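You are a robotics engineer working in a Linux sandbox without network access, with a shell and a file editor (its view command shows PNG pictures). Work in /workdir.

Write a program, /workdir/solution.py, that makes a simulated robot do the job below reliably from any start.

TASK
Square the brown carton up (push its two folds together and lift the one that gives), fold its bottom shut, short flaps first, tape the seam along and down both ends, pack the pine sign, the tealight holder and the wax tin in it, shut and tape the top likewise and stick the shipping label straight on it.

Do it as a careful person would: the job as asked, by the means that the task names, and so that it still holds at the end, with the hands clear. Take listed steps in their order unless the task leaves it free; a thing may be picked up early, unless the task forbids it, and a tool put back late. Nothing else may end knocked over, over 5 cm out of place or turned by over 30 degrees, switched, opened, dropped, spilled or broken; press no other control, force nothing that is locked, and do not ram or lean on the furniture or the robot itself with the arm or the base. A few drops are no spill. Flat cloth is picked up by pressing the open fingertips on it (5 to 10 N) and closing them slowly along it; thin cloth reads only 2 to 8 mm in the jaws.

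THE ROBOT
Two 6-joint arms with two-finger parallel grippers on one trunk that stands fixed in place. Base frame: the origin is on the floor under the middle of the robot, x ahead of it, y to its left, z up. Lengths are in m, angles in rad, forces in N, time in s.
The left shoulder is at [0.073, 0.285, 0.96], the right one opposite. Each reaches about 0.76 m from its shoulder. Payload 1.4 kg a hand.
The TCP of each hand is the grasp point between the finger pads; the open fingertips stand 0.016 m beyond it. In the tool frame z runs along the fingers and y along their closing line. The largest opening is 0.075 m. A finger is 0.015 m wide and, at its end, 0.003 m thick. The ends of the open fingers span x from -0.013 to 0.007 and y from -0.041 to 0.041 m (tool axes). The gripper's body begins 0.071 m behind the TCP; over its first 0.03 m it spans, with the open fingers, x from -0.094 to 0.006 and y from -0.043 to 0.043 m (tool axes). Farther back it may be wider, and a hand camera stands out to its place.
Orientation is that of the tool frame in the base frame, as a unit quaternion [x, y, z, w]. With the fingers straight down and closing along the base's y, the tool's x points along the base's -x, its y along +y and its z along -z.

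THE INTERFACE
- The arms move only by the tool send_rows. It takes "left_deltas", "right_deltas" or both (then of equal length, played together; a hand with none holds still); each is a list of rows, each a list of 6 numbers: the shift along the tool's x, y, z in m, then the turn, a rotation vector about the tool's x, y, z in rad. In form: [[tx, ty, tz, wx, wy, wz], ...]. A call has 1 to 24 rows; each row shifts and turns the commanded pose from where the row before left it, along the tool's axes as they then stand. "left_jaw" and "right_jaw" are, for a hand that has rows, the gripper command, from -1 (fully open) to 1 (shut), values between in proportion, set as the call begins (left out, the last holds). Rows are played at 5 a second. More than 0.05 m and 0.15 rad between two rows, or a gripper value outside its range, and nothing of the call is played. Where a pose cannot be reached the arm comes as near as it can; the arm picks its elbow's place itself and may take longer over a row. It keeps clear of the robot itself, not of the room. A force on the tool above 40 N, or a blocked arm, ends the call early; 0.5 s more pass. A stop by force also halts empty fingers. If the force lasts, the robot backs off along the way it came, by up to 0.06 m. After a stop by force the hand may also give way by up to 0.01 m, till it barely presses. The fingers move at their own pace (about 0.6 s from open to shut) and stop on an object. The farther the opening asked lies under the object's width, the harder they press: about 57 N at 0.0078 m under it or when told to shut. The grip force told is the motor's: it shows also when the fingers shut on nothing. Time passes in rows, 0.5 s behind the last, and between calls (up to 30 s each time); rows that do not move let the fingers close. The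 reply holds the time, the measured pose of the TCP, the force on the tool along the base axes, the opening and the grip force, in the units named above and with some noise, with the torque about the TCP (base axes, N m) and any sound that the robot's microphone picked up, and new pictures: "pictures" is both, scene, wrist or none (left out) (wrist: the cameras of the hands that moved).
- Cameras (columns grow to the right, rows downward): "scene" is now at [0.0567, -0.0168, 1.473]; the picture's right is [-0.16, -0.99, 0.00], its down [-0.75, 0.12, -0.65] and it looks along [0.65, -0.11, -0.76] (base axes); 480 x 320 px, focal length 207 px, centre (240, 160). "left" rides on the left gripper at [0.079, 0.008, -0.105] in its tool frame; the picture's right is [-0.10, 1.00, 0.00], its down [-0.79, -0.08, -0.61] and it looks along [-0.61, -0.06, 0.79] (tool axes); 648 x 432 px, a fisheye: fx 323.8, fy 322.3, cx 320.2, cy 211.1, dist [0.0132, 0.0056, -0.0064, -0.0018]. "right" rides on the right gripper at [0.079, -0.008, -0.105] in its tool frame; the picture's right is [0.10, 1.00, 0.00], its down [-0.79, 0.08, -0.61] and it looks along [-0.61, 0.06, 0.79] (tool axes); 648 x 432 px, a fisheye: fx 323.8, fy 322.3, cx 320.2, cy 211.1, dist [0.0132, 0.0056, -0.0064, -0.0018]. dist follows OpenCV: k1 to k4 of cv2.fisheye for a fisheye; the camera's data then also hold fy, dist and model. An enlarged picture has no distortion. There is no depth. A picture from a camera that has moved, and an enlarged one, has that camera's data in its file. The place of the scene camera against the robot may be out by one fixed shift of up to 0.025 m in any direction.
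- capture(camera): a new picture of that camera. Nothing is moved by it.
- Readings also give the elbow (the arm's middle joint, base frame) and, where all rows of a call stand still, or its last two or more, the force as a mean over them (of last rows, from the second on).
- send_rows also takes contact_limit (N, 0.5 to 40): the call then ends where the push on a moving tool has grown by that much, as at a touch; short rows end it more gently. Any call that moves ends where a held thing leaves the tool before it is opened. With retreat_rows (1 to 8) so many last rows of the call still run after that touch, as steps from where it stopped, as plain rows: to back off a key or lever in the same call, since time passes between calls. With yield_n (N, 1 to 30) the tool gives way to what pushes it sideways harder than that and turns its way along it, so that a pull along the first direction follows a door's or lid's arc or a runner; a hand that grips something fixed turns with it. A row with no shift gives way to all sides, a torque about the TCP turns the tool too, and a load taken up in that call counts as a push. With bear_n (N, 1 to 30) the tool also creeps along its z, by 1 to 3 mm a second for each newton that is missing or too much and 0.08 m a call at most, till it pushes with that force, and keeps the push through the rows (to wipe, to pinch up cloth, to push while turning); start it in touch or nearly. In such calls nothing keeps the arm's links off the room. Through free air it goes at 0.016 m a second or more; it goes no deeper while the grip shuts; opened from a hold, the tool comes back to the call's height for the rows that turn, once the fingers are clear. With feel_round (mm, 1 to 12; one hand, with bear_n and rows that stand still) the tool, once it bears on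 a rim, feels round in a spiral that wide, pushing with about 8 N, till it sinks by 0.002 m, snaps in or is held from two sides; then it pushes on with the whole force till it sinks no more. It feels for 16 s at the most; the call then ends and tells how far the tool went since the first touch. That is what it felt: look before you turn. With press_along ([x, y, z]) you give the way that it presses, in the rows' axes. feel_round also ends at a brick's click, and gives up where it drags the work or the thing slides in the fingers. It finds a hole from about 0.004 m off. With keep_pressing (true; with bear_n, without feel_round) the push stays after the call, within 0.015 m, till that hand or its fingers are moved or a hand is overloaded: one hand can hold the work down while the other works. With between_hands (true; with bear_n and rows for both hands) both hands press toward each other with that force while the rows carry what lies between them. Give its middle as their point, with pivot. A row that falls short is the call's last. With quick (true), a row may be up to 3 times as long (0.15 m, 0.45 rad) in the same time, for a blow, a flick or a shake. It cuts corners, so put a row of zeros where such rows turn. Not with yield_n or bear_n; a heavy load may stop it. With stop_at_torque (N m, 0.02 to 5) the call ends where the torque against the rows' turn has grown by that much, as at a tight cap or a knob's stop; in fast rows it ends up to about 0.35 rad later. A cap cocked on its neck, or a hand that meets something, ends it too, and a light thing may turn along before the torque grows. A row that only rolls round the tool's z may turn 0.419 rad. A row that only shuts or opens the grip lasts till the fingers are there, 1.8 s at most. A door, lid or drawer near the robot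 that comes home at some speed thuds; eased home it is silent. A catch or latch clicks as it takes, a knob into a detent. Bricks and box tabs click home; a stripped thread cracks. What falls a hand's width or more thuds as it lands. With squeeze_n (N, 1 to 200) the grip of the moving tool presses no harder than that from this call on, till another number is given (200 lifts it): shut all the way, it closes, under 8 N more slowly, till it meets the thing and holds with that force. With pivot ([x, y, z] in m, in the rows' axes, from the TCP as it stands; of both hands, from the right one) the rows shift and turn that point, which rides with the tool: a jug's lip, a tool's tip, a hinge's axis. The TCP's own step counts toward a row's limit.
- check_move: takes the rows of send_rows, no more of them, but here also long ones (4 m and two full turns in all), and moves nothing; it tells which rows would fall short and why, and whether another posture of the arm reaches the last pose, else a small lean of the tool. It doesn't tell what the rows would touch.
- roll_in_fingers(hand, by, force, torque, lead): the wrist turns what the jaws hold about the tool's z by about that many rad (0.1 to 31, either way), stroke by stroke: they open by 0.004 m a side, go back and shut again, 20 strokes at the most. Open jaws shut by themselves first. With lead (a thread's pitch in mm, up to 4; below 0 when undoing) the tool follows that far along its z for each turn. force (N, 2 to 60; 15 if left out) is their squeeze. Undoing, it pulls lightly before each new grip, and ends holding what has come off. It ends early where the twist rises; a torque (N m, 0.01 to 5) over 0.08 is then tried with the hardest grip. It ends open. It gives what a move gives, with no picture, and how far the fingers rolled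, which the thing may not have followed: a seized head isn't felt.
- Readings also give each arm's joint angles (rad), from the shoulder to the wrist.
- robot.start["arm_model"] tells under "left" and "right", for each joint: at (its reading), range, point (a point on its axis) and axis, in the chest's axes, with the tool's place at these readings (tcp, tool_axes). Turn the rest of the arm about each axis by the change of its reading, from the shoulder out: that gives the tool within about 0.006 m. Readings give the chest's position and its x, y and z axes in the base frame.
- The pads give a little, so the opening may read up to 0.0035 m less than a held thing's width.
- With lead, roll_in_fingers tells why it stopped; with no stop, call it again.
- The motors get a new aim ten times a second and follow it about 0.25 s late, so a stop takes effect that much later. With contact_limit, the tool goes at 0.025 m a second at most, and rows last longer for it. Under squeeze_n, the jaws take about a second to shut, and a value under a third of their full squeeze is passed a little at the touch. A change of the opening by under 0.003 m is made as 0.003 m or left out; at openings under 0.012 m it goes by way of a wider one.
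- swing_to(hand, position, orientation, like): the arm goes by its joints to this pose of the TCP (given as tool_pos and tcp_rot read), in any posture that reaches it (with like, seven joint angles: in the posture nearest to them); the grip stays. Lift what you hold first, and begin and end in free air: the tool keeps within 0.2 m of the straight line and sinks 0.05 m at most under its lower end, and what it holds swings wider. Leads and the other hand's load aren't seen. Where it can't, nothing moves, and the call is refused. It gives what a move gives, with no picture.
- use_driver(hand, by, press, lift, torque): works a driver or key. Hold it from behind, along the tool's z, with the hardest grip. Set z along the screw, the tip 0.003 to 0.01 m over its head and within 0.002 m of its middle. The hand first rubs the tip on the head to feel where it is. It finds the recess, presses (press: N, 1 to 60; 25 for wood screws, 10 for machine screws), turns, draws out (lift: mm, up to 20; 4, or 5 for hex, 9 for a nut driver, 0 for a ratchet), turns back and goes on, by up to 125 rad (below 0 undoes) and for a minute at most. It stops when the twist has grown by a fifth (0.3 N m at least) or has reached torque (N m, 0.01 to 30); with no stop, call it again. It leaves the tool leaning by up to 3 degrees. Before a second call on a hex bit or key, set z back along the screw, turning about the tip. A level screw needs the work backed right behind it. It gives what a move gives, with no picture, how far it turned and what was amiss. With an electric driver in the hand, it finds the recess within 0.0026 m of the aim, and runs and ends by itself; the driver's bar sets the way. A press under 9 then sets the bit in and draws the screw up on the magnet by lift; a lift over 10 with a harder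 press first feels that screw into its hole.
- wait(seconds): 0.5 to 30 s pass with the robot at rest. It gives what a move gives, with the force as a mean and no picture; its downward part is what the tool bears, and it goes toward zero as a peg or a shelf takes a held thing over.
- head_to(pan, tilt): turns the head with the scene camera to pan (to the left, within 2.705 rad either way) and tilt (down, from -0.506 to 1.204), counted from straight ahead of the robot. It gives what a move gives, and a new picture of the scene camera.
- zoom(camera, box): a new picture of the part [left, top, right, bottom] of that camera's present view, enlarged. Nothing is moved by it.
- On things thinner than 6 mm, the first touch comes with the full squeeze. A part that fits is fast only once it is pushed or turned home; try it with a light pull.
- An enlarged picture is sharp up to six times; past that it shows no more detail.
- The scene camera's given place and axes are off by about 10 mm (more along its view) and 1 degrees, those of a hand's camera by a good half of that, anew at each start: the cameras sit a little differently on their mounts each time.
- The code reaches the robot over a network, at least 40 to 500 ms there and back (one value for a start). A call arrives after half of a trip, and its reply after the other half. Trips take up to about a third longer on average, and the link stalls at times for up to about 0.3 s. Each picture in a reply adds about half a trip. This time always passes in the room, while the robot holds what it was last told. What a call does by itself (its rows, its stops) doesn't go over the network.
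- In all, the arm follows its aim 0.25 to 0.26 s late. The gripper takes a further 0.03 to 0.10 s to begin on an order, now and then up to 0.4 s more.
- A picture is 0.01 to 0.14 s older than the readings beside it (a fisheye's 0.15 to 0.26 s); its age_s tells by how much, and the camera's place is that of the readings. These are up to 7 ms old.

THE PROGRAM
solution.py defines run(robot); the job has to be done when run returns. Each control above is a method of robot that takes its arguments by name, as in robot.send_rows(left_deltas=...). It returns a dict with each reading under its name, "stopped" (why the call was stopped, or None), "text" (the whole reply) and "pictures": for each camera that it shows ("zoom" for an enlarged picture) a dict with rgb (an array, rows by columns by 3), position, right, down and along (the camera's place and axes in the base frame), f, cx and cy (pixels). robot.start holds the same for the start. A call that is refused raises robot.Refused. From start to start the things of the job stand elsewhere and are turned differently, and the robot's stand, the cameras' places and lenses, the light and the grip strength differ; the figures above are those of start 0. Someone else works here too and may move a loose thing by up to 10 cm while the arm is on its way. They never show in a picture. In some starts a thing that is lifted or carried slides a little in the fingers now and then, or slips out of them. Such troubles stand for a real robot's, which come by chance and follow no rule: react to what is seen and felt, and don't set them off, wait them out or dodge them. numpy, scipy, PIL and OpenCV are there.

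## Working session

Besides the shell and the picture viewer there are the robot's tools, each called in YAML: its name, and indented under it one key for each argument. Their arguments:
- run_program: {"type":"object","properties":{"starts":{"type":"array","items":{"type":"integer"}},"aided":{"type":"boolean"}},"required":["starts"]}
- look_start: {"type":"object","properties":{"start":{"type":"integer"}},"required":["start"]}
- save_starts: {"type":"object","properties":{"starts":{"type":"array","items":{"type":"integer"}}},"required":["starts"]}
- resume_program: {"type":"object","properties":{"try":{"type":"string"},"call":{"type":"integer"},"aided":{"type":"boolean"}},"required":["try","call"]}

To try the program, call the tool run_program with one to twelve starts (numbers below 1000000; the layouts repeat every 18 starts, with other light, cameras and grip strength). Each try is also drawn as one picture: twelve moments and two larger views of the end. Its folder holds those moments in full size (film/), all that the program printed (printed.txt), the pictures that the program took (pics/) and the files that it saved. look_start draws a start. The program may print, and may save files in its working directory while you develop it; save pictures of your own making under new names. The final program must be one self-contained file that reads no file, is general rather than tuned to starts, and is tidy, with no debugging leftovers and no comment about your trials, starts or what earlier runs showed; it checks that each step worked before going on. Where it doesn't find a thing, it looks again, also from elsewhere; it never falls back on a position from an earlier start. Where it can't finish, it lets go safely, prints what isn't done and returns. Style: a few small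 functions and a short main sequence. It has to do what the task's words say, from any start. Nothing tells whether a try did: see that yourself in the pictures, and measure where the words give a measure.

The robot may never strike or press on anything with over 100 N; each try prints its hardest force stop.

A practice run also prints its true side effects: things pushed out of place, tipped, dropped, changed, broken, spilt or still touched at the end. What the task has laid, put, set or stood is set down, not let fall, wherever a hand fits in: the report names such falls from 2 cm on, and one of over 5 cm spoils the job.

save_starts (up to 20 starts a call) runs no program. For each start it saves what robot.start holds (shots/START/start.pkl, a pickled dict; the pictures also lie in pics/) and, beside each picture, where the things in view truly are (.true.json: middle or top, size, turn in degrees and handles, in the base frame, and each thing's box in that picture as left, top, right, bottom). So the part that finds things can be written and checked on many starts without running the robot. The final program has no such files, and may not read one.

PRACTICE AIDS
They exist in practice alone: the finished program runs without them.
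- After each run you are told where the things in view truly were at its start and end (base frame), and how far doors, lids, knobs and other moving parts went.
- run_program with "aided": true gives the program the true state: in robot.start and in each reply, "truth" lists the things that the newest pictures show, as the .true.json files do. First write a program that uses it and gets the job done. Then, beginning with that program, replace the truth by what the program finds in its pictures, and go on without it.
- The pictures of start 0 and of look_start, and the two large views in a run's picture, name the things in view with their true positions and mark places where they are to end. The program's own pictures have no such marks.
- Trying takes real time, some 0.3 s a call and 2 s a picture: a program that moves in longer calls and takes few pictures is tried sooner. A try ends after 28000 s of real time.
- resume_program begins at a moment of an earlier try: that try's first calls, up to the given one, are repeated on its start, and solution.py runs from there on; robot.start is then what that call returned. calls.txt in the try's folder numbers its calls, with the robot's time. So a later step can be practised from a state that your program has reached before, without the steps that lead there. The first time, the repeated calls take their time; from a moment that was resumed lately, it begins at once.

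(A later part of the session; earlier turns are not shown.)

```bash
cd /workdir && cat src/d_eyes.py; grep -n "gun" src/c_things.py src/d_find.py src/d_head.py src/d_gauge.py | cut -c1-200
```

```text
# ---------------------------------------------------------------- seeing

NO_FACES, NOTHING = np.zeros((0, 3, 3)), np.zeros((0, 2, 3))


def above(values, level, width):
    return 0.5 + 0.5 * np.tanh((values - level) / width)


def tone_of(picture):
    """How light, how red and how yellow each pixel is."""
    logs = np.log(cv2.GaussianBlur(picture['rgb'].astype(np.float32), (0, 0), 1.0) + 4)
    return np.array([logs.mean(2), logs[..., 0] - logs[..., 1], logs[..., 1] - logs[..., 2]])


def sides(faces):
    """The four sides of each face (corner, side, side), as lines (start, run)."""
    o, u, v = np.moveaxis(faces, 1, 0)
    return np.stack([np.concatenate([o, o + v, o, o + u]), np.concatenate([u, u, v, v])], 1)


def solid(faces, lines=NOTHING):
    """A shape: its faces, and the lines at which edges are to be seen."""
    return faces, np.concatenate([sides(faces), lines])


def box_faces(block):
    """The top and the four upright faces of a block."""
    a, b, c = (2 * block.axes * block.half).T
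    o = block.middle - (a + b + c) / 2
    return np.array([(o + c, a, b), (o, a, c), (o + b, a, c), (o, b, c), (o + a, b, c)])


def ring(middle, axes, radius, count=20):
    """A circle about the axes' z, as lines."""
    angles = np.linspace(0, 360, count + 1)
    points = middle + 1.008 * radius * (np.outer(cos(angles), axes[:, 0]) + np.outer(sin(angles), axes[:, 1]))
    return np.stack([points[:-1], np.diff(points, axis=0)], 1)


class Sketch:
    """Points on the edges and spots on the faces of a shape, as far as an eye sees them."""

    def __init__(self, shape, eye, pitch=0.008):
        (faces, lines), self.pitch = shape, pitch
        counts = np.maximum(1, norm(lines[:, 1]) // pitch).astype(int)
        self.line = np.repeat(np.arange(len(lines)), counts)
        self.part = np.concatenate([(np.arange(n) + 0.5) / n for n in counts])[:, None]
        points = self.edges(shape)[0]
        keep = np.flatnonzero(self.in_sight(points, faces, eye))
        keep = keep[np.unique(np.round(unit(points[keep] - eye) / pitch), axis=0, return_index=True)[1]]
        self.line, self.part = self.line[keep], self.part[keep]
        self.points, self.ways = self.edges(shape)
        grid = np.array(list(itertools.product((np.arange(7) + 0.5) / 7, repeat=2)))
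        spots = (faces[:, :1] + grid @ faces[:, 1:]).reshape(-1, 3)
        areas = np.abs((np.repeat(np.cross(faces[:, 1], faces[:, 2]), 49, 0) * unit(eye - spots)).sum(1)) / 49
        keep = self.in_sight(spots, faces, eye)
        self.spots, self.areas = spots[keep], areas[keep]

    def edges(self, shape):
        lines = shape[1][self.line]
        return lines[:, 0] + self.part * lines[:, 1], unit(lines[:, 1])

    @staticmethod
    def in_sight(points, faces, eye):
        normals, rays = np.cross(faces[:, 1], faces[:, 2]), eye - points
        t = ((faces[:, 0] * normals).sum(1) - points @ normals.T) / (rays @ normals.T + 1e-15)
        hits = points[:, None] + t[..., None] * rays[:, None] - faces[:, 0]
        uv = np.einsum('pfi,fij->pfj', hits, np.linalg.pinv(faces[:, 1:]))
        return ~((t > 0.002) & (uv > 0).all(2) & (uv < 1).all(2)).any(1)


class View:
    """A picture of the head camera: where its pixels look, which colours and which edges they show."""

    def __init__(self, picture, mount=np.zeros(6), whole=None, hidden=()):
        self.picture, self.focal = picture, picture['f']
        self.centre = np.array([picture['cx'], picture['cy']]) - 0.5
        self.remount(mount)
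        self.tone = tone_of(picture)
        self.wood = self.wood_tone() if whole is None else whole.wood + self.tone_against(whole)
        self.open, self.ground = np.ones_like(self.tone[0]), 1
        if whole:
            self.open[max(0, int(self.project(PLATE_EDGE + 0.008 * AHEAD)[1])):] = 0
        for ball in hidden:
            radius = self.focal * (ball[3] + 0.004) / max(0.1, (ball[:3] - self.eye) @ self.axes[:, 2])
            cv2.circle(self.open, tuple(np.clip(self.project(ball[:3]), -9999, 9999).astype(int).tolist()), int(radius), 0, -1)
        down_slope, right_slope = np.gradient(self.tone * np.float32([1, 2, 1.5])[:, None, None], axis=(1, 2))
        xx, xy, yy = (right_slope ** 2).sum(0), (right_slope * down_slope).sum(0), (down_slope ** 2).sum(0)
        self.slopes = np.sqrt([np.abs(xx * float(sin(a) ** 2) - xy * float(sin(2 * a)) + yy * float(cos(a) ** 2)) for a in range(0, 180, 15)])
        edges = self.slopes / (self.slopes + 0.03)
        edges -= np.roll(edges, 6, 0)
        self.edges = {blur: np.array([(cv2.GaussianBlur(cv2.dilate(e, np.ones((blur, blur))), (0, 0), 0.4 * blur + 0.4) - 0.06) * self.open
                                      for e in edges]) for blur in (1, 5)}

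    def remount(self, mount):
        """mount: how the camera really sits against what it tells, as a shift and a turn."""
        self.eye = self.picture['position'] + mount[:3]
        self.axes = Rot.from_rotvec(mount[3:]).as_matrix() @ np.column_stack([self.picture[k] for k in ('right', 'down', 'along')])

    def wood_tone(self):
        table = np.array(list(itertools.product(np.arange(0.36, 0.66, 0.01), np.arange(-0.75, 0.55, 0.01), [TABLE])))
        tones = self.tones(table)
        return np.median(tones[(tones[:, 1] > 0.12) & (tones[:, 2] > 0.22)], 0)

    def tones(self, points):
        return np.column_stack([self.sample(tone, self.project(points)) for tone in self.tone])

    def tone_against(self, whole):
        """By how much this picture is lighter and tinted, where it shows the same as the first one."""
        points = self.at_height(np.array(list(itertools.product(range(8, 480, 16), range(8, 320, 16)))), TABLE)
        changes = self.tones(points) - whole.tones(points)
        changes = changes[(np.abs(changes[:, 1:]).max(1) < 0.08) & (np.abs(whole.tones(points)[:, 0] - whole.wood[0]) < 0.6)]
        return np.median(changes, 0) if len(changes) > 20 else ZERO

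    def colour(self, name):
        """How surely (0 to 1) each pixel has that colour; colours are told against the table's wood."""
        light, red, yellow = self.tone - self.wood[:, None, None]
        grey = above(-red, 0.1, 0.03) * above(-yellow, 0.14, 0.03) * above(red, -0.36, 0.03)
        return {'card': lambda: above(cv2.GaussianBlur(yellow - 1.5 * red, (0, 0), 1.5), 0, 0.03) * above(yellow, -0.1, 0.03) * above(red, -0.15, 0.03),
                'wood': lambda: above(-np.abs(yellow - 2.1 * red), -0.2, 0.04) * above(yellow, -0.12, 0.03) * above(light, -0.7, 0.1),
                'grey': lambda: grey,
                'black': lambda: grey * above(-light, -0.1, 0.1),
                'white': lambda: grey * above(light, 0.45, 0.1),
                'maroon': lambda: above(red, 0.1, 0.03) * above(-yellow, 0.15, 0.02) * above(-red, -0.4, 0.03),
                'red': lambda: np.maximum(above(red - 0.5 * yellow, 0.45, 0.04) * above(-yellow, 0.1, 0.04), above(red - yellow, 0.6, 0.06)),
                'walnut': lambda: above(red, 0.12, 0.03) * above(yellow, -0.14, 0.02),
                'green': lambda: above(-red, 0.38, 0.03)}[name]().astype(np.float32) * self.ground

    def lighter(self, near):
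        """A mask of what is lighter than the table's wood near a point."""
        light = cv2.GaussianBlur(self.tone[0], (0, 0), 2)
        pixels = self.project(on_table(near) + list(itertools.product(np.linspace(-0.08, 0.16, 25), np.linspace(-0.22, 0.22, 45), [0])))
        wood = self.sample(light, pixels)[self.sample(self.colour('wood') * self.open, pixels) > 0.5]
        return above(light, np.median(wood) + 0.17, 0.05) if wood.size else 1

    def outline(self, points):
        """A mask of the pixels that the points' hull covers."""
        return cv2.fillConvexPoly(np.zeros_like(self.open), cv2.convexHull(self.project(points).astype(np.int32)), 1)

    def project(self, points):
        d = (points - self.eye) @ self.axes
        return self.centre + self.focal * d[..., :2] / np.maximum(d[..., 2:], 0.05)

    def at_height(self, pixels, z):
        rays = ((pixels - self.centre) / self.focal) @ self.axes[:, :2].T + self.axes[:, 2]
        return self.eye + rays * (z - self.eye[2]) / np.minimum(rays[..., 2:], -0.01)

    @staticmethod
    def sample(image, pixels, layer=None):
        u, v = np.moveaxis(pixels, -1, 0).astype(np.float32)
        if layer is not None:
            height = image.shape[1]
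            image, v = image.reshape(-1, image.shape[2]), np.where((v >= 0) & (v <= height - 1), v + height * layer, -9).astype(np.float32)
        shape = (-1, u.shape[-1])
        return cv2.remap(image, u.reshape(shape), v.reshape(shape), cv2.INTER_LINEAR).reshape(u.shape) if u.size else u

    def directed(self, points, ways):
        pixels = self.project(points)
        way = self.project(points + 0.002 * ways) - pixels
        return pixels, way, np.round(np.arctan2(way[..., 1], way[..., 0]) * 12 / np.pi).astype(int) % 12

    def match(self, sketch, paint, blur, pivot=ZERO, moves=np.zeros((1, 3))):
        """How well a sketch fits the edges and the paint, for each of the moves (x, y, yaw about pivot)."""
        turns = Rot.from_euler('z', -moves[:, 2:], degrees=True).as_matrix()
        shifts = (pivot + moves * [1, 1, 0])[:, None]
        pixels, _, layer = self.directed((sketch.points - pivot) @ turns + shifts, sketch.ways @ turns)
        spots = self.sample(paint, self.project((sketch.spots - pivot) @ turns + shifts))
        return sketch.pitch * self.sample(self.edges[blur], pixels, layer).sum(1) + 25 * spots @ sketch.areas

    def paint(self, name):
        return (self.colour(name) - 0.5) * self.open

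    def search(self, shape, x, paint, reach, swing, step=0.008, swing_step=5):
        """The best of the shape's placings x = (x, y, yaw, ...) on a grid, and its score."""
        shifts, yaws = np.arange(-(reach // step), reach // step + 1) * step, np.arange(-(swing // swing_step), swing // swing_step + 1) * swing_step
        moves = np.array(list(itertools.product(shifts, shifts, yaws)))
        scores = self.match(Sketch(shape(x), self.eye, 0.012), paint, 5, on_table(x), moves)
        return np.concatenate([x[:3] + moves[scores.argmax()], x[3:]]), scores.max()

    def sightings(self, shape, reach, pitch=0.006):
        """Look across the shape's edges for the picture's; gives a function for how far a shape's edges miss those."""
        sketch = Sketch(shape, self.eye, pitch)
        pixels, way, layer = self.directed(sketch.points, sketch.ways)
        across, offsets = unit(way + 1e-9) @ [[0, 1], [-1, 0]], np.arange(-reach, reach + 0.1, 0.25)
        found = self.sample(self.edges[1], pixels[:, None] + offsets[:, None] * across[:, None], layer[:, None])
        nearest = (found * np.exp(-0.7 * (offsets / reach) ** 2)).argmax(1)
        seen = pixels + offsets[nearest, None] * across
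        weight = np.clip(found[np.arange(len(found)), nearest], 0, 0.4) * (norm(way) * norm(sketch.points - self.eye) > 0.0005 * self.focal)
        return lambda shape: 2 * weight * ((self.project(sketch.edges(shape)[0]) - seen) * across).sum(1)

    def refine(self, shape, x, spread, reaches=(6, 3, 2)):
        """Fit the numbers x of a shape to the picture's edges; spread tells how far each may be off."""
        guess, spread = np.array(x, float), np.array(spread, float)
        x = np.zeros(len(guess))
        for reach in reaches:
            miss = self.sightings(shape(guess + x * spread), reach)
            x = adjust(lambda x: miss(shape(guess + x * spread)), x)
        return guess + x * spread

    def quality(self, shape, colour):
        """How much of a shape is in view, how clear its edges are there, and how much of it has its colour."""
        sketch = Sketch(shape, self.eye)
        pixels, _, layer = self.directed(sketch.points, sketch.ways)
        shown, spots = self.sample(self.open, pixels), self.project(sketch.spots)
        areas = sketch.areas * self.sample(self.open, spots)
        return (shown.mean(), self.sample(self.edges[1], pixels, layer).sum() / (shown.sum() + 1),
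                self.sample(self.colour(colour), spots) @ areas / (areas.sum() + 1e-9))

    def merit(self, shape, colour):
        shown, edges, coloured = self.quality(shape, colour)
        return min(shown, 0.4) * edges * (0.2 + coloured)

    def peak(self, colour, z, size, near, within):
        """Where, at height z, a patch of that size shows most of a colour."""
        xs, ys = (near[k] + np.arange(-within[k], within[k], 0.004) for k in (0, 1))
        grid = np.stack(np.broadcast_arrays(xs[:, None], ys, z), -1)
        amount = self.sample(self.colour(colour) * self.open, self.project(grid))
        return grid.reshape(-1, 3)[cv2.GaussianBlur(amount, (0, 0), size / 0.012, borderType=cv2.BORDER_CONSTANT).argmax()]


def burnt(picture):
    """Whether coloured things are overexposed in a picture."""
    return ((picture['rgb'][..., 0] > 250) & (picture['rgb'][..., 2] < 200)).mean() > 0.004


def unburnt(picture, wide):
    """An overexposed enlargement dimmed to the wide picture's brightness, and with what is burnt out in it taken from there."""
    k = wide['f'] / picture['f']
    to_wide = np.column_stack([k * np.eye(2), [wide[c] - 0.5 - k * (picture[c] - 0.5) for c in ('cx', 'cy')]])
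    same = cv2.warpAffine(np.float32(wide['rgb']), to_wide, (480, 320), flags=cv2.INTER_LINEAR | cv2.WARP_INVERSE_MAP)
    sound = (picture['rgb'].max(2) < 245) & (same.min(2) > 25)
    dimmed = picture['rgb'] / np.median(picture['rgb'][sound] / same[sound], 0)
    return dict(picture, rgb=np.where(picture['rgb'] < 250, dimmed, np.maximum(dimmed, same)).clip(0, 255).astype(np.uint8))


def adjust(misses, x):
    """Robust Gauss-Newton steps; x is scaled so that it is expected to be about 0 +- 1."""
    for _ in range(2):
        now = misses(x)
        slope = np.column_stack([(misses(x + 0.01 * e) - now) / 0.01 for e in np.eye(len(x))])
        step = np.zeros(len(x))
        for _ in range(6):
            weighted = slope.T / (1 + ((now + slope @ step) / 0.6) ** 2)
            step = np.linalg.solve(weighted @ slope + np.eye(len(x)), -weighted @ now - x)
        x = x + step
    return x


src/c_things.py:82:    """The tape gun. Its x runs from the handle to the roller, its y toward the roll's side."""
src/c_things.py:93:    """The gun's roller and axes in the tool's axes."""
src/c_things.py:95:    def pose(self, gun, force=ZERO):
src/c_things.py:96:        return Pose(gun.roller, gun.axes @ self.axes.T, force, self.at)
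src/c_things.py:98:    def gun(self, tcp, axes):
src/d_find.py:63:def gun_shape(gun):
src/d_find.py:65:        return gun.roller + gun.axes @ (point + z * UP)
src/d_find.py:67:    handle = box_faces(Block(top(np.array([-0.231, 0.033, 0]), 0), gun.axes, np.array([0.064, 0.01, 0.018])))
src/d_find.py:68:    rings = [ring(top(point, z), gun.axes, radius)
src/d_find.py:70:    return np.vstack([handle, square(top(ROLL, 0.026), gun.axes, 0.04)]), np.vstack([sides(handle), *rings])
src/d_find.py:73:def lying_gun(x):
src/d_find.py:74:    """The gun on its board, by (x, y, yaw) of its roll."""
src/d_find.py:173:def fit_held_gun(view, gun, grip):
src/d_find.py:174:    """The gun near a guess, which is off mainly by a swing between the finger pads; its red hub leads the way."""
src/d_find.py:176:        spin = Rot.from_rotvec(gun.axes @ x[3:]).as_matrix()
src/d_find.py:177:        return Gun(grip + x[:3] + spin @ (gun.roller - grip), spin @ gun.axes)
src/d_find.py:182:        return turned(view.refine(lambda x: gun_shape(turned(x)), x, spread, (6, 4, 3, 2)))
src/d_find.py:185:    hub = view.project(view.peak('red', gun.hub[2], 0.05, gun.hub, (0.05, 0.05)))
src/d_find.py:186:    return max(map(fitted, (0, -0.12, 0.12)), key=lambda gun: view.merit(gun_shape(gun), 'red'))
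src/d_head.py:7:        self.box, self.or_else, self.lying_gun, self.gun_places = Carton(on_table([0.4, 0]), 0, LYING, FLAT), [], None, {}
src/d_head.py:43:        self.gun()
src/d_head.py:203:    def foresee_gun(self, gun):
src/d_head.py:204:        self.lying_gun, self.things['gun'] = gun, gun.block()
src/d_head.py:206:    def gun(self):
src/d_head.py:207:        """The lying gun, looked for where it should be and by its red hub."""
src/d_head.py:209:            return gun_shape(lying_gun(x))
src/d_head.py:214:        if self.lying_gun:
src/d_head.py:215:            known = np.array([*self.lying_gun.hub[:2], yaw_of(self.lying_gun.axes[:, 0])])
src/d_head.py:218:        expect(view.quality(shape(x), 'red')[1] > 0.14, 'the tape gun is not found')
src/d_head.py:219:        self.foresee_gun(lying_gun(x))
src/d_head.py:220:        return self.lying_gun
src/d_head.py:222:    def held_gun(self, guess):
src/d_head.py:224:        gun = fit_held_gun(view, guess, self.arms.where('left', ZERO))
src/d_head.py:225:        expect(self.arms.gap('left') > 0.012 and view.quality(gun_shape(gun), 'red')[2] > 0.25, 'the tape gun is not seen in the hand')
src/d_head.py:226:        return gun
```

```bash
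cd /workdir && cat dev/sheet.py; sed -n 515,565p runs/251_start2019/calls.txt | tr '\n' ';'; ls runs/251_start2019/pics | grep png | tail -75 | tr '\n' ' '
```

```text
import sys,cv2,numpy as np,glob
d,cols,w=sys.argv[1],int(sys.argv[2]),int(sys.argv[3]); ims=[]
for n in sys.argv[4:]:
    f=glob.glob('/workdir/runs/%s/pics/%s_*.png'%(d,n))[0]; im=cv2.resize(cv2.imread(f),(w,w*2//3),interpolation=cv2.INTER_AREA); cv2.putText(im,n,(4,14),0,0.5,(0,255,255),1); ims.append(im)
ims+=[ims[0]*0]*(-len(ims)%cols); cv2.imwrite('/workdir/pics/a.png',np.vstack([np.hstack(ims[i:i+cols]) for i in range(0,len(ims),cols)]))
515 1007.0 s send_rows;516 1009.1 s send_rows;517 1012.7 s send_rows;518 1013.0 s zoom;519 1014.5 s send_rows;520 1016.9 s send_rows;521 1019.0 s send_rows;522 1021.4 s send_rows;523 1023.3 s send_rows;524 1024.8 s send_rows;525 1027.3 s send_rows;526 1030.7 s send_rows;527 1033.5 s send_rows;528 1039.0 s send_rows;529 1041.7 s send_rows;530 1044.8 s send_rows;531 1046.2 s send_rows;532 1047.5 s send_rows;533 1048.8 s send_rows;534 1049.8 s send_rows;535 1051.7 s send_rows;536 1053.2 s send_rows;537 1057.4 s send_rows;538 1057.6 s zoom;539 1058.0 s zoom;540 1062.3 s send_rows;541 1062.5 s zoom;542 1064.8 s send_rows;543 1066.6 s send_rows;544 1068.3 s send_rows;545 1070.1 s send_rows;546 1074.3 s send_rows;547 1075.6 s head_to;548 1075.9 s zoom;549 1076.4 s zoom;550 1077.0 s zoom;551 1077.6 s zoom;552 1078.0 s zoom;553 1078.4 s zoom;554 1084.3 s send_rows;555 1087.5 s send_rows;556 1087.7 s zoom;557 1090.1 s send_rows;558 1092.2 s send_rows;559 1094.4 s send_rows;560 1096.1 s send_rows;561 1097.8 s send_rows;562 1103.6 s send_rows;563 1106.2 s send_rows;564 1107.5 s head_to;565 1107.8 s zoom;437_zoom.png 440_zoom.png 449_zoom.png 450_zoom.png 451_zoom.png 453_zoom.png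 459_zoom.png 462_zoom.png 471_zoom.png 472_zoom.png 475_zoom.png 485_zoom.png 486_zoom.png 487_zoom.png 490_zoom.png 491_zoom.png 494_zoom.png 498_zoom.png 500_zoom.png 503_zoom.png 504_zoom.png 507_zoom.png 514_zoom.png 515_zoom.png 517_zoom.png 523_zoom.png 526_zoom.png 528_zoom.png 533_zoom.png 534_zoom.png 536_zoom.png 542_zoom.png 545_zoom.png 552_zoom.png 553_zoom.png 558_zoom.png 573_zoom.png 594_zoom.png 595_zoom.png 597_zoom.png 603_scene.png 604_zoom.png 605_zoom.png 606_zoom.png 607_zoom.png 608_zoom.png 609_zoom.png 612_zoom.png 620_scene.png 621_zoom.png 622_zoom.png 623_zoom.png 624_zoom.png 625_zoom.png 626_zoom.png 629_zoom.png 637_scene.png 638_zoom.png 639_zoom.png 640_zoom.png 641_zoom.png 642_zoom.png 643_zoom.png 646_zoom.png 654_scene.png 655_zoom.png 656_zoom.png 657_zoom.png 658_zoom.png 659_zoom.png 660_zoom.png 663_zoom.png 671_zoom.png 672_zoom.png 675_zoom.png 
```

```bash
cd /workdir && python3 dev/sheet.py 251_start2019 3 480 573 594 595 597 603 604 609 612 629 && cp pics/a.png pics/b.png; sed -n 1,12p src/d_head.py >/dev/null; sed -n 1,75p src/d_head.py; sed -n 200,228p src/d_head.py; sed -n 72,125p src/c_things.py; sed -n 60,80p src/d_find.py; grep -n "def approach" -A22 src/*.py
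```

```text
class Eyes:
    """The head camera, and what is known of the things on the table."""

    def __init__(self, robot, arms):
        self.robot, self.arms, self.things, self.pan, self.retries, self.lifted = robot, arms, arms.things, 0, 0, set()
        self.mount, self.whole, self.site, self.fed_label, self.label_side = np.zeros(6), None, None, None, None
        self.box, self.or_else, self.lying_gun, self.gun_places = Carton(on_table([0.4, 0]), 0, LYING, FLAT), [], None, {}

    def hidden(self, with_load=True):
        return np.vstack([self.arms.body(hand)[:None if with_load else BODY_BALLS] for hand in SIDE])

    def overview(self):
        self.whole = View(self.robot.head_to(pan=self.pan, tilt=1.0)['pictures']['scene'], self.mount, None, self.hidden())
        return self.whole

    def look(self, point, size, with_load=True):
        """An enlarged picture that reaches size up and down from a point."""
        half = min(160, size * self.whole.focal / ((point - self.whole.eye) @ self.whole.axes[:, 2])) * np.array([1.5, 1])
        middle = np.clip(self.whole.project(point), half, [480, 320] - half)
        picture = self.robot.zoom(camera='scene', box=[int(v) for v in (*(middle - half), *(middle + half))])['pictures']['zoom']
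        if burnt(picture):
            picture = unburnt(picture, self.robot.capture(camera='scene')['pictures']['scene'])
        hidden = self.hidden(with_load)
        return View(picture, self.mount, self.whole, hidden[norm(hidden[:, :3] - self.whole.eye) < norm(point - self.whole.eye) + size / 2])

    def board(self, name, size, colour, near, swing, laden=None):
        middle = self.whole.peak(colour, BOARD, 0.22, near, (0.28, 0.32))
        view, shape = self.look(middle, 0.24), slab(size, TABLE)
        x = fit(view, laden or shape, colour, [*middle[:2], 0], 0.08, swing)
        if view.quality(shape(x), colour)[1] > 0.08:
            self.things[name] = standing(x, size, TABLE)
        expect(name in self.things, f'the {name} is not found')
        return view, shape, x

    def take_stock(self):
        """Find everything anew; gives the sights that the camera can be checked by."""
        self.overview()
        sights = [self.board('black board', BLACK_BOARD, 'black', (0.5, 0.38), 30, board_and_feeder),
                  self.board('red board', RED_BOARD, 'maroon', (0.45, -0.4), 90),
                  self.find_carton(self.whole.peak('card', TABLE + 0.03, 0.25, (0.42, 0), (0.25, 0.4)))]
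        middle, self.things['feeder'] = self.box.middle, feeder(self.things['black board'], 0.03)
        self.things['leaflet'] = leaflet(fit(self.whole, leaflet_shape, 'grey', [middle[0] + 0.2, middle[1], 0], 0.13, 5))
        self.gun()
        return sights

    def survey(self):
        """Find the things, and how the camera sits: by the things' sizes and by the robot's own plate."""
        self.mount, self.pan = np.zeros(6), (0, 0.1, -0.1)[self.retries % 3]
        self.mount[0] -= plate_offset(self.overview())
        self.mount = calibrate(self.take_stock() + [(self.whole, plate_shape, ZERO)], self.mount)
        self.take_stock()

    def gauge_arms(self):
        """The arms are not quite where they read. Find their faults from how their cameras and the head see the leaflet."""
        arms, sheet = self.arms, self.things['leaflet']
        head = self.look(sheet.middle - 0.1 * sheet.axes[:, 0], 0.2)
        sheet = leaflet(head.refine(leaflet_shape, [*(sheet.middle - sheet.axes @ [0.1, 0, 0.154])[:2], yaw_of(sheet.axes[:, 0])], [0.01, 0.01, 3]))
        head_marks, shots = marks(head.picture['rgb'], head.project, sheet), []
        for hand in SIDE:
            for pose in gauging_poses(arms, hand):
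                with contextlib.suppress(Trouble):
                    arms.travel(**{hand: pose})
                    arms.reply = self.robot.wait(seconds=0.5)
                    picture = self.robot.capture(camera=hand)['pictures'][hand]
                    shots.append(hand_shot(hand, arms.angles(hand), picture, head, head_marks, sheet))
            arms.park(hand)
            expect(sum(shot.hand == hand for shot in shots) >= 7, f'the {hand} hand does not see the leaflet')
        faults, miss = arm_faults(shots, head.eye, sheet)  # DEV print('gauge', len(shots), round(miss, 2), np.degrees(faults[:, :6]).round(1).tolist(), (1000 * faults[:, 6:]).round().tolist())
        expect(miss < 2.5, 'the arms are not gauged')
        self.mount[1] -= faults[:, 7].mean()
        faults[:, 7] -= faults[:, 7].mean()
        for hand, fault in zip(SIDE, faults):
            q = solve(hand, arms.aim(hand).tcp, arms.aim(hand).axes)[0]
            FAULTS[hand] = fault
            arms.arm[hand].aim = Pose(*chain(hand, q)[:2], ZERO, ZERO)
        expect(view.quality(shape(x), 'white')[2] > 0.5, 'the label is not on the carton')
        return x[2] - 90 - self.box.yaw

    def foresee_gun(self, gun):
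        self.lying_gun, self.things['gun'] = gun, gun.block()

    def gun(self):
        """The lying gun, looked for where it should be and by its red hub."""
        def shape(x):
            return gun_shape(lying_gun(x))

        board = self.things['black board'].middle
        view = self.look(board, 0.22)
        found = [fit(view, shape, 'red', [*view.peak('red', BOARD + 0.055, 0.075, board, (0.28, 0.28))[:2], 0], 0.009, 180)]
        if self.lying_gun:
            known = np.array([*self.lying_gun.hub[:2], yaw_of(self.lying_gun.axes[:, 0])])
            found += [known, fit(view, shape, 'red', known, 0.012, 5)]
        x = max(found, key=lambda x: view.merit(shape(x), 'red'))
        expect(view.quality(shape(x), 'red')[1] > 0.14, 'the tape gun is not found')
        self.foresee_gun(lying_gun(x))
        return self.lying_gun

    def held_gun(self, guess):
        view = self.look(guess.roller + guess.axes @ [-0.1, 0.03, 0], 0.14, with_load=False)
        gun = fit_held_gun(view, guess, self.arms.where('left', ZERO))
        expect(self.arms.gap('left') > 0.012 and view.quality(gun_shape(gun), 'red')[2] > 0.25, 'the tape gun is not seen in the hand')
        return gun


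        return Block(self.axes @ (corners.max(0) + corners.min(0)) / 2, self.axes, np.ptp(corners, axis=0) / 2)


ROLLER = 0.012
ROLL = np.array([-0.109, 0.059, 0])
GUN_BALLS = [(x, 0.0335, 0, 0.016) for x in np.linspace(-0.165, -0.282, 5)] + [(-0.025, 0.018, 0, 0.026), (-0.06, 0.03, 0, 0.028)]
GUN_BALLS = np.array(GUN_BALLS + [(*(ROLL + 0.028 * yawed(a)[0]), 0.03) for a in range(0, 360, 60)])


class Gun(namedtuple('Gun', 'roller axes')):
    """The tape gun. Its x runs from the handle to the roller, its y toward the roll's side."""

    @property
    def hub(self):
        return self.roller + self.axes @ (ROLL + 0.026 * UP)

    def block(self):
        return Block(self.roller + self.axes @ [-0.1415, 0.0505, 0], self.axes, np.array([0.154, 0.063, 0.029]))


class Hold(namedtuple('Hold', 'at axes')):
    """The gun's roller and axes in the tool's axes."""

    def pose(self, gun, force=ZERO):
        return Pose(gun.roller, gun.axes @ self.axes.T, force, self.at)

    def gun(self, tcp, axes):
        return Gun(tcp + axes @ self.at, axes @ self.axes)

    def load(self):
        held = np.column_stack([self.at + GUN_BALLS[:, :3] @ self.axes.T, GUN_BALLS[:, 3]])
        return held, 4.5, self.at + self.axes @ [-0.125, 0.045, 0]


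def handle_hold(side, slant, behind, above):
    """A hold on the handle, with the hand's camera toward the roller (side -1) or away from it (side 1).
    A hand that slants over the roll has to hold farther behind and higher, to keep off it."""
    z, y = np.array([cos(slant), 0, -sin(slant)]), side * LEFT
    axes = np.array([np.cross(y, z), y, z])
    return Hold(-axes @ ([-behind, 0.0335, above] + 0.002 * z), axes)


GOODS = {'pine sign': (0.14, 0.05, 0.019), 'tealight holder': (0.052, 0.052, 0.04), 'wax tin': (0.056, 0.056, 0.028)}
LABEL = (0.114, 0.076, 0.0002)

    return shape


def gun_shape(gun):
    def top(point, z):
        return gun.roller + gun.axes @ (point + z * UP)

    handle = box_faces(Block(top(np.array([-0.231, 0.033, 0]), 0), gun.axes, np.array([0.064, 0.01, 0.018])))
    rings = [ring(top(point, z), gun.axes, radius)
             for point, z, radius in ((ROLL, 0.026, 0.053), (ROLL, 0.026, 0.0375), (ROLL, 0.029, 0.0145), (ZERO, 0.0275, ROLLER))]
    return np.vstack([handle, square(top(ROLL, 0.026), gun.axes, 0.04)]), np.vstack([sides(handle), *rings])


def lying_gun(x):
    """The gun on its board, by (x, y, yaw) of its roll."""
    return Gun(np.array([x[0], x[1], BOARD + 0.029]) - yawed(x[2]) @ ROLL, yawed(x[2]))


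def hanging_label(x):
    """The label's shape by (x, y, yaw, z) of its held end, and by how it is rolled, is pitched and droops."""
    axes = yawed(x[2]) @ turn(AHEAD, x[4])
src/e_square.py:13:def approach(arms, look, poses, **how):
src/e_square.py-14-    """Bring hands to their poses before a thing, and follow it if it has been moved meanwhile. A look may send them out of the way."""
src/e_square.py-15-    def near(a, b):
src/e_square.py-16-        return all(norm(a[hand].point - b[hand].point) < limit for hand in a)
src/e_square.py-17-
src/e_square.py-18-    thing = look()
src/e_square.py-19-    for limit in (0.015, 0.02, 0.025, 0.025):
src/e_square.py-20-        goals = poses(thing)
src/e_square.py-21-        arms.travel(**goals, **how)
src/e_square.py-22-        thing = look()
src/e_square.py-23-        if near(goals, poses(thing)):
src/e_square.py-24-            if not near(goals, {hand: arms.aim(hand) for hand in goals}):
src/e_square.py-25-                arms.travel(**poses(thing), **how)
src/e_square.py-26-            return thing
src/e_square.py-27-    raise Trouble('it does not stay in its place')
src/e_square.py-28-
src/e_square.py-29-
src/e_square.py-30-def board_gaps(arms, box):
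src/e_square.py-31-    corners = box.corners() * [1, 1, 0] + (TABLE + 0.007) * UP
src/e_square.py-32-    return [arms.things[name].gap(corners).min() for name in ('black board', 'red board', 'leaflet')]
src/e_square.py-33-
src/e_square.py-34-
src/e_square.py-35-def fold_room(arms, box):
```

View /workdir/pics/b.png

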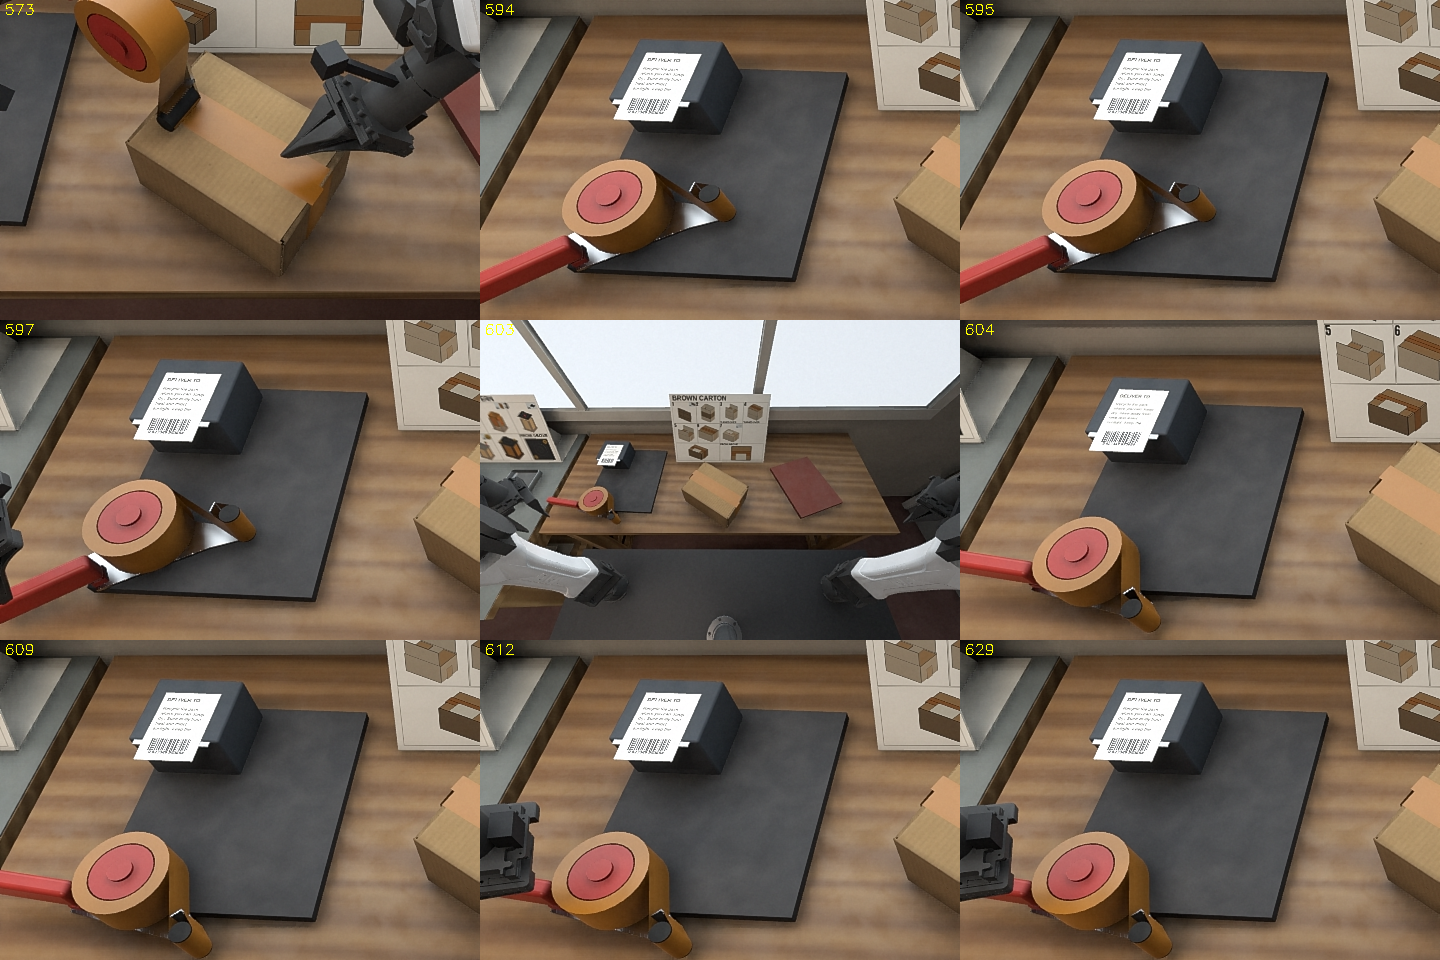

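```bash
cd /workdir && ls dev; ls runs/251_start2023/pics | grep png | tail -90 | tr '\n' ' '; echo; sed -n 270,394p runs/251_start2023/calls.txt | sed 's/send_rows/r/' | tr '\n' ';'; ls runs/251_start2023/film; cat dev/m3.py | head -40; cat dev/aid.py | head -120
```

```text
aid.py
b.sh
cal1.py
cal2.py
cal3.py
cal4.py
col.py
cr.py
e1.py
e10.py
e11.py
e12.py
e13.py
e14.py
e15.py
e16.py
e17.py
e18.py
e19.py
e2.py
e20.py
e21.py
e22.py
e23.py
e24.py
e25.py
e26.py
e27.py
e28.py
e29.py
e3.py
e30.py
e31.py
e4.py
e5.py
e6.py
e7.py
e8.py
e9.py
f1.py
f2.py
f3.py
f4.py
final.sh
fitj.py
ins.py
kin.py
l.sh
l1.py
last.py
last.sh
lay.py
lay0.pkl
lay1.pkl
lay10.pkl
lay11.pkl
lay12.pkl
lay13.pkl
lay14.pkl
lay15.pkl
lay16.pkl
lay17.pkl
lay2.pkl
lay3.pkl
lay4.pkl
lay5.pkl
lay6.pkl
lay7.pkl
lay8.pkl
lay9.pkl
lib0.py
lib1.py
lib2.py
lib3.py
lo.py
m1.py
m2.py
m3.py
m4.py
mk.sh
mont.py
mounts.pkl
o.py
off.py
oo.py
ortho.py
p.sh
p1.py
p2.py
pine.py
pine2.py
r1.py
s1.py
s2.py
s3.py
s5.py
sheet.py
spans.py
ss.py
st.py
sub.py
t1.py
t2.py
t3.py
tp.py
tum.py
tum2.py
v1.py
v2.py
v3.py
v4.py
vis.py
vt.py
wp.py
190_zoom.png 194_zoom.png 198_zoom.png 199_zoom.png 202_zoom.png 209_zoom.png 210_zoom.png 212_zoom.png 213_zoom.png 216_zoom.png 226_zoom.png 227_zoom.png 228_zoom.png 231_zoom.png 242_zoom.png 243_zoom.png 246_zoom.png 258_zoom.png 259_zoom.png 260_zoom.png 264_zoom.png 265_zoom.png 268_zoom.png 272_zoom.png 273_zoom.png 275_zoom.png 279_zoom.png 280_zoom.png 283_zoom.png 290_zoom.png 291_zoom.png 294_zoom.png 299_zoom.png 302_zoom.png 304_zoom.png 310_zoom.png 311_zoom.png 313_zoom.png 318_zoom.png 328_scene.png 329_zoom.png 330_zoom.png 331_zoom.png 332_zoom.png 333_zoom.png 334_zoom.png 336_zoom.png 339_zoom.png 344_zoom.png 345_zoom.png 347_zoom.png 349_zoom.png 358_scene.png 359_zoom.png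 360_zoom.png 361_zoom.png 362_zoom.png 363_zoom.png 364_zoom.png 366_zoom.png 369_zoom.png 374_zoom.png 375_zoom.png 377_zoom.png 384_scene.png 385_zoom.png 386_zoom.png 387_zoom.png 388_zoom.png 389_zoom.png 390_zoom.png 392_zoom.png 395_zoom.png 400_zoom.png 401_zoom.png 404_zoom.png 411_scene.png 412_zoom.png 413_zoom.png 414_zoom.png 415_zoom.png 416_zoom.png 417_zoom.png 419_zoom.png 422_zoom.png 427_zoom.png 428_zoom.png 431_zoom.png 433_zoom.png 440_zoom.png 
270 507.0 s zoom;271 511.3 s r;272 511.5 s zoom;273 513.7 s r;274 515.6 s r;275 516.9 s r;276 518.2 s r;277 518.4 s zoom;278 522.8 s r;279 524.3 s r;280 526.0 s r;281 527.7 s r;282 528.6 s swing_to;283 529.6 s swing_to;284 535.1 s r;285 536.0 s r;286 537.2 s head_to;287 537.5 s zoom;288 537.9 s zoom;289 538.4 s zoom;290 539.4 s zoom;291 539.7 s zoom;292 540.2 s zoom;293 542.3 s r;294 542.4 s zoom;295 548.1 s r;296 549.0 s r;297 549.4 s zoom;298 551.0 s r;299 552.9 s r;300 554.2 s r;301 555.5 s r;302 555.7 s zoom;303 556.2 s zoom;304 561.1 s r;305 561.3 s zoom;306 564.9 s r;307 565.1 s zoom;308 567.6 s r;309 569.3 s r;310 571.8 s r;311 573.5 s r;312 575.2 s r;313 580.7 s r;314 581.6 s r;315 582.8 s head_to;316 583.1 s zoom;317 583.5 s zoom;318 583.9 s zoom;319 585.0 s zoom;320 585.3 s zoom;321 585.9 s zoom;322 587.9 s r;323 588.1 s zoom;324 593.8 s r;325 594.9 s r;326 595.1 s zoom;327 596.7 s r;328 598.6 s r;329 599.9 s r;330 601.2 s r;331 601.4 s zoom;332 601.9 s zoom;333 607.4 s r;334 607.6 s zoom;335 610.5 s r;336 612.2 s r;337 613.9 s r;338 619.5 s r;339 620.4 s r;340 621.5 s head_to;341 621.8 s zoom;342 622.3 s zoom;343 622.7 s zoom;344 623.7 s zoom;345 624.0 s zoom;346 624.6 s zoom;347 626.6 s r;348 626.8 s zoom;349 632.5 s r;350 633.6 s r;351 633.8 s zoom;352 635.4 s r;353 637.4 s r;354 638.6 s r;355 639.9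 s r;356 640.1 s zoom;357 640.6 s zoom;358 646.4 s r;359 650.3 s r;360 650.5 s zoom;361 653.6 s r;362 655.3 s r;363 657.0 s r;364 662.5 s r;365 665.0 s r;366 666.2 s head_to;367 666.5 s zoom;368 667.0 s zoom;369 667.5 s zoom;370 668.4 s zoom;371 668.7 s zoom;372 669.2 s zoom;373 671.3 s r;374 671.5 s zoom;375 677.1 s r;376 678.2 s r;377 678.4 s zoom;378 680.2 s r;379 682.1 s r;380 683.4 s r;381 684.8 s r;382 684.9 s zoom;383 685.4 s zoom;384 691.1 s r;385 694.6 s r;386 694.9 s zoom;387 699.3 s r;388 699.5 s zoom;389 702.2 s r;390 703.9 s r;391 705.6 s r;392 711.1 s r;393 713.6 s r;394 713.8 s zoom;00_0s.png
01_30s.png
02_64s.png
03_86s.png
04_132s.png
05_196s.png
06_278s.png
07_389s.png
08_535s.png
09_583s.png
10_655s.png
11_714s.png
LOUD=[1]; TRIES=3
def main(arms,eyes):
    restore('247_start395')
    print(attempt(arms,eyes,'tin',pack,'wax tin'))
# ======== development only: truth-backed eyes, logging ========
import pickle, os
np.set_printoptions(precision=3, suppress=True, linewidth=160)
def carton_fit(th):
    def model(x):
        K=Rot.from_rotvec(x[3:6]).as_matrix(); H,L,W=K.T; a=x[6]; d=-np.cos(a)*L+np.sin(a)*W; n=np.sin(a)*L+np.cos(a)*W; o=x[:3]
        side={'front':(o-0.075*d-0.00175*W,L,0.051),'back':(o+0.075*d+0.00175*W,-L,0.051),'left':(o+0.105*L+0.00175*n,d,0.047),'right':(o-0.105*L-0.00175*n,-d,0.047)}
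        r=[]
        for k,(p,ax,h) in side.items():
            t=th.get('brown carton %s wall'%k)
            if t: r+=[*(p-t['centre']),*(0.1*(H+t['axis'])),0.1*(a-np.radians(180-t['now'] if k=='back' else t['now']))]
            for e,sg in (('bottom',1),('top',-1)):
                t=th.get('brown carton %s %s flap'%(k,e))
                if t: r+=[*(p-sg*h*H-t['pivot']),*(0.1*(sg*ax-t['axis']))]
        return r+[1e-5*(a-np.pi/2)]*7
    top=None
    for b in (0,1.57,-1.57,3.0):
        s=least_squares(model,[0.4,0,0.82,0,b,0,1.4])
        if top is None or s.cost<top.cost: top=s
        if top.cost<2e-5: break
    x=top.x
    return x[:3],Rot.from_rotvec(x[3:6]).as_matrix(),np.degrees(x[6])
def true_carton(th,old):
    o,K,a=carton_fit(th); yaw=yaw_of(K[:,1])-90; H=yawed(yaw).T@K[:,0]
    pitch=np.degrees(np.arctan2(-H[2],H[0])); turns=int(round(pitch/90))%4
    foot=on_table(o+(0.075*cos(a)*K[:,1] if turns==0 else 0))
    names={1:('front bottom','back bottom','left bottom','right bottom'),3:('back top','front top','left top','right top')}.get(turns)
    flaps=tuple(th.get('brown carton %s flap'%n,{'now':old.flaps[i]})['now'] for i,n in enumerate(names)) if names else (0,0,0,0)
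    box=Carton(foot,yaw,turns,a,flaps)
    return box,(wrap(pitch,90),np.degrees(np.arcsin(K[2,1])),o[2]-box.middle[2])
def true_gun(t,G0):
    c=np.array(t['centre']); d=np.array(t['handles'][0])-c
    def f(w):
        G=Rot.from_rotvec(w).as_matrix()@G0; n=G[:,0]
        return [*((G@[-0.0935,-0.017,0]-d)/0.0005),(np.degrees(np.arccos(np.clip(G[2,2],-1,1)))-t['tilt'])/0.3,*(0.02*w),wrap(yaw_of(n)-t['yaw'])/0.5]
    G=yawed(t['yaw']) if t['tilt']<3 else Rot.from_rotvec(least_squares(f,np.zeros(3)).x).as_matrix()@G0
    return Gun(c+G@[0.1415,-0.0505,0],G)
def true_block(t):
    lo,hi=t['foot_top_z']; return Block(np.array([*t['centre'][:2],(lo+hi)/2]),yawed(t['yaw']),np.array([*t['size'][:2],hi-lo])/2)
LAST={}
def overlay(v,name,*shapes):
    im=(v.picture['rgb']*(0.65+0.35*v.open)[...,None]).astype(np.uint8)
    for s in shapes:
        for u in v.project(Sketch(s,v.eye,0.005).points): cv2.circle(im,tuple(int(k) for k in np.round(u)),0,(0,255,255),-1)
    cv2.putText(im,'%d %s'%(CALLS[0],name),(4,14),0,0.5,(255,255,0),1); cv2.imwrite('o_%04d.jpg'%CALLS[0],im[...,::-1])
def show_box(b): return '%d (%.3f %.3f) y%.0f a%.0f%s'%(b.turns,*b.foot[:2],b.yaw,b.skew,np.round(b.flaps).astype(int) if b.turns%2 else '')
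class DevEyes(Eyes):
    said=None
    def look(s,*a,**k):
        s.view=v=Eyes.look(s,*a,**k); import sys; pic=dict(v.picture); pic['rgb']=cv2.imencode('.png',pic['rgb'])[1]
        with open('data.pkl','ab') as f:
            pickle.dump(dict(tag=sys._getframe(1).f_code.co_name,call=CALLS[0],pic=pic,truth=LAST.get('truth'),mount=s.mount.copy(),box=s.box and tuple(s.box),hidden=s.hidden(k.get('with_load',True)),
                whole=None if s.whole.picture is getattr(s,'kept',None) else s.whole.picture,pose={h:s.arms.reading(h) for h in SIDE},things={k:tuple(t) for k,t in s.things.items()}),f)
        s.kept=s.whole.picture; return v
    def th(s): return {t['name']:t for t in LAST.get('truth') or []}
    def shows_carton(s,view,box,plainly):
        ok=Eyes.shows_carton(s,view,box,plainly); q=view.quality(solid(box.faces()),'card'); overlay(view,show_box(box)+' q%.2f %.2f %.2f'%q,solid(box.faces())); text='BOX '+show_box(box); th=s.th()
        if sum('wall' in n or 'flap' in n for n in th)>=4:
            t,off=true_carton(th,box); e=1000*(box.foot-t.foot)[:2]
            if t.turns!=box.turns or np.abs(e).max()>6 or abs(t.yaw-box.yaw)>2.5 or abs(t.skew-box.skew)>2.5 or np.abs(np.subtract(t.flaps,box.flaps)).max()>6: text+=' TRUE '+show_box(t)
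            if max(abs(off[0]),abs(off[1]))>2.5: text+=' OFF %.0f %.0f'%off[:2]
        else: text+=' ?'
        if not ok or q[1]<0.13: text+=' Q %.2f %.2f %.2f'%q
        if not ok or s.said is None or s.said.turns!=box.turns or norm(s.said.foot-box.foot)>0.004 or np.abs(carton_numbers(s.said)-carton_numbers(box)).max()>2.5 or 'TRUE' in text: log(s.arms,text)
        s.said=box; return ok
    def gun(s):
        try: g=Eyes.gun(s)
        except Trouble: overlay(s.view,'no gun'); raise
        overlay(s.view,'gun q%.2f %.2f %.2f'%s.view.quality(gun_shape(g),'red'),gun_shape(g)); t=s.th().get('red tape gun')
        if t and norm(g.roller-true_gun(t,g.axes).roller)>0.007: log(s.arms,'gun err %s tilt %s'%(np.round(1000*(g.roller-true_gun(t,g.axes).roller)),t['tilt']))
        return g
    def held_gun(s,guess):
        try: g=Eyes.held_gun(s,guess)
        except Trouble: overlay(s.view,'no held gun',gun_shape(guess)); raise
        overlay(s.view,'held q%.2f %.2f %.2f'%s.view.quality(gun_shape(g),'red'),gun_shape(g)); t=s.th().get('red tape gun')
        log(s.arms,'held gun off %s %s true %s'%(np.round(1000*(g.roller-guess.roller)),np.degrees(Rot.from_matrix(g.axes@guess.axes.T).as_rotvec()).round(),np.round(1000*(true_gun(t,g.axes).roller-guess.roller)) if t else '?'))
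        return g
import builtins
LOUD=[False]
def print(*a):
    with open('log.txt','a') as f: builtins.print(*a,file=f)
    if LOUD[0]: builtins.print(*a)
def say(*a):
    print(*a)
    if not LOUD[0]: builtins.print(*a)
def troubled(arms,eyes,title,trouble):
    import traceback; tb=traceback.extract_tb(trouble.__traceback__)
    say('#%d T %s: %s'%(CALLS[0],'>'.join(f.name for f in tb[1:] if f.name not in ('g','expect','move','traced_move','call')),str(trouble)[:110])); save()
    if eyes.whole is not None: overlay(eyes.look(eyes.box.middle+0.04*UP,0.27),'trouble')
def steps(arms,eyes,last=99):
    while STEP[0]<min(last+1,len(STEPS)):
        log(arms,'STEP %d %s'%(STEP[0],STEPS[STEP[0]][0])); save()
        if not attempt(arms,eyes,*STEPS[STEP[0]]): say('FAILED step',STEP[0],'#%d'%CALLS[0]); return
        STEP[0]+=1
    save(); say('DONE to step',STEP[0]-1,'#%d'%CALLS[0])
def log(arms,text): print('%4.0f #%d %s'%(arms.reply['time'],CALLS[0],text))
CALLS=[0]
class Counted:
    def __init__(s,r): s._r=r; s.start=r.start; s.Refused=r.Refused
    def __getattr__(s,n):
        def call(**k):
            CALLS[0]+=1; r=getattr(s._r,n)(**k); LAST['truth']=r.get('truth')
            extra=[l for l in r.get('text','').split('\n') if l and not l.startswith(('time','left','right','chest','head','stops so far','stopped in','picture','zoom','truth'))]
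            extra+=[l.replace('out of reach, approached as far as the arm can:','') for l in r.get('text','').split('\n') if 'out of reach' in l]
            if extra and n=='send_rows': print('     #%d'%CALLS[0],' | '.join(extra)[:150])
            return r
        return call
def traced(name):
    f=globals()[name]
    def g(arms,*a,**k):
        log(arms,'> '+name); save(); return f(arms,*a,**k)
    g.__name__=name; globals()[name]=g
for n in 'lay_out push_folds press_over shift stand_up lay_down ease_short_flaps fold_short_flaps shut_long_flaps crease_long_flap tow pick_gun tack run_strip pick_good draw_near stow_good peel_label lay_label rub_label let_go'.split(): traced(n)
CROP=np.s_[80:293,160:480]; ONLY=None; TRACE=set(); SHOW='wrist'; FORCES=False; SPLIT=0; LOCAL=False
def fmt(v): return '('+' '.join('%d'%round(k) for k in v)+')'
_move=Arms.move
def move(s,*a,**k):
    import sys; fr=sys._getframe(1); name=fr.f_code.co_name
    n=min([len(k[h]) if isinstance(k[h],list) else 1 for h in SIDE if h in k])
    if name in TRACE and SPLIT and n>SPLIT:
```

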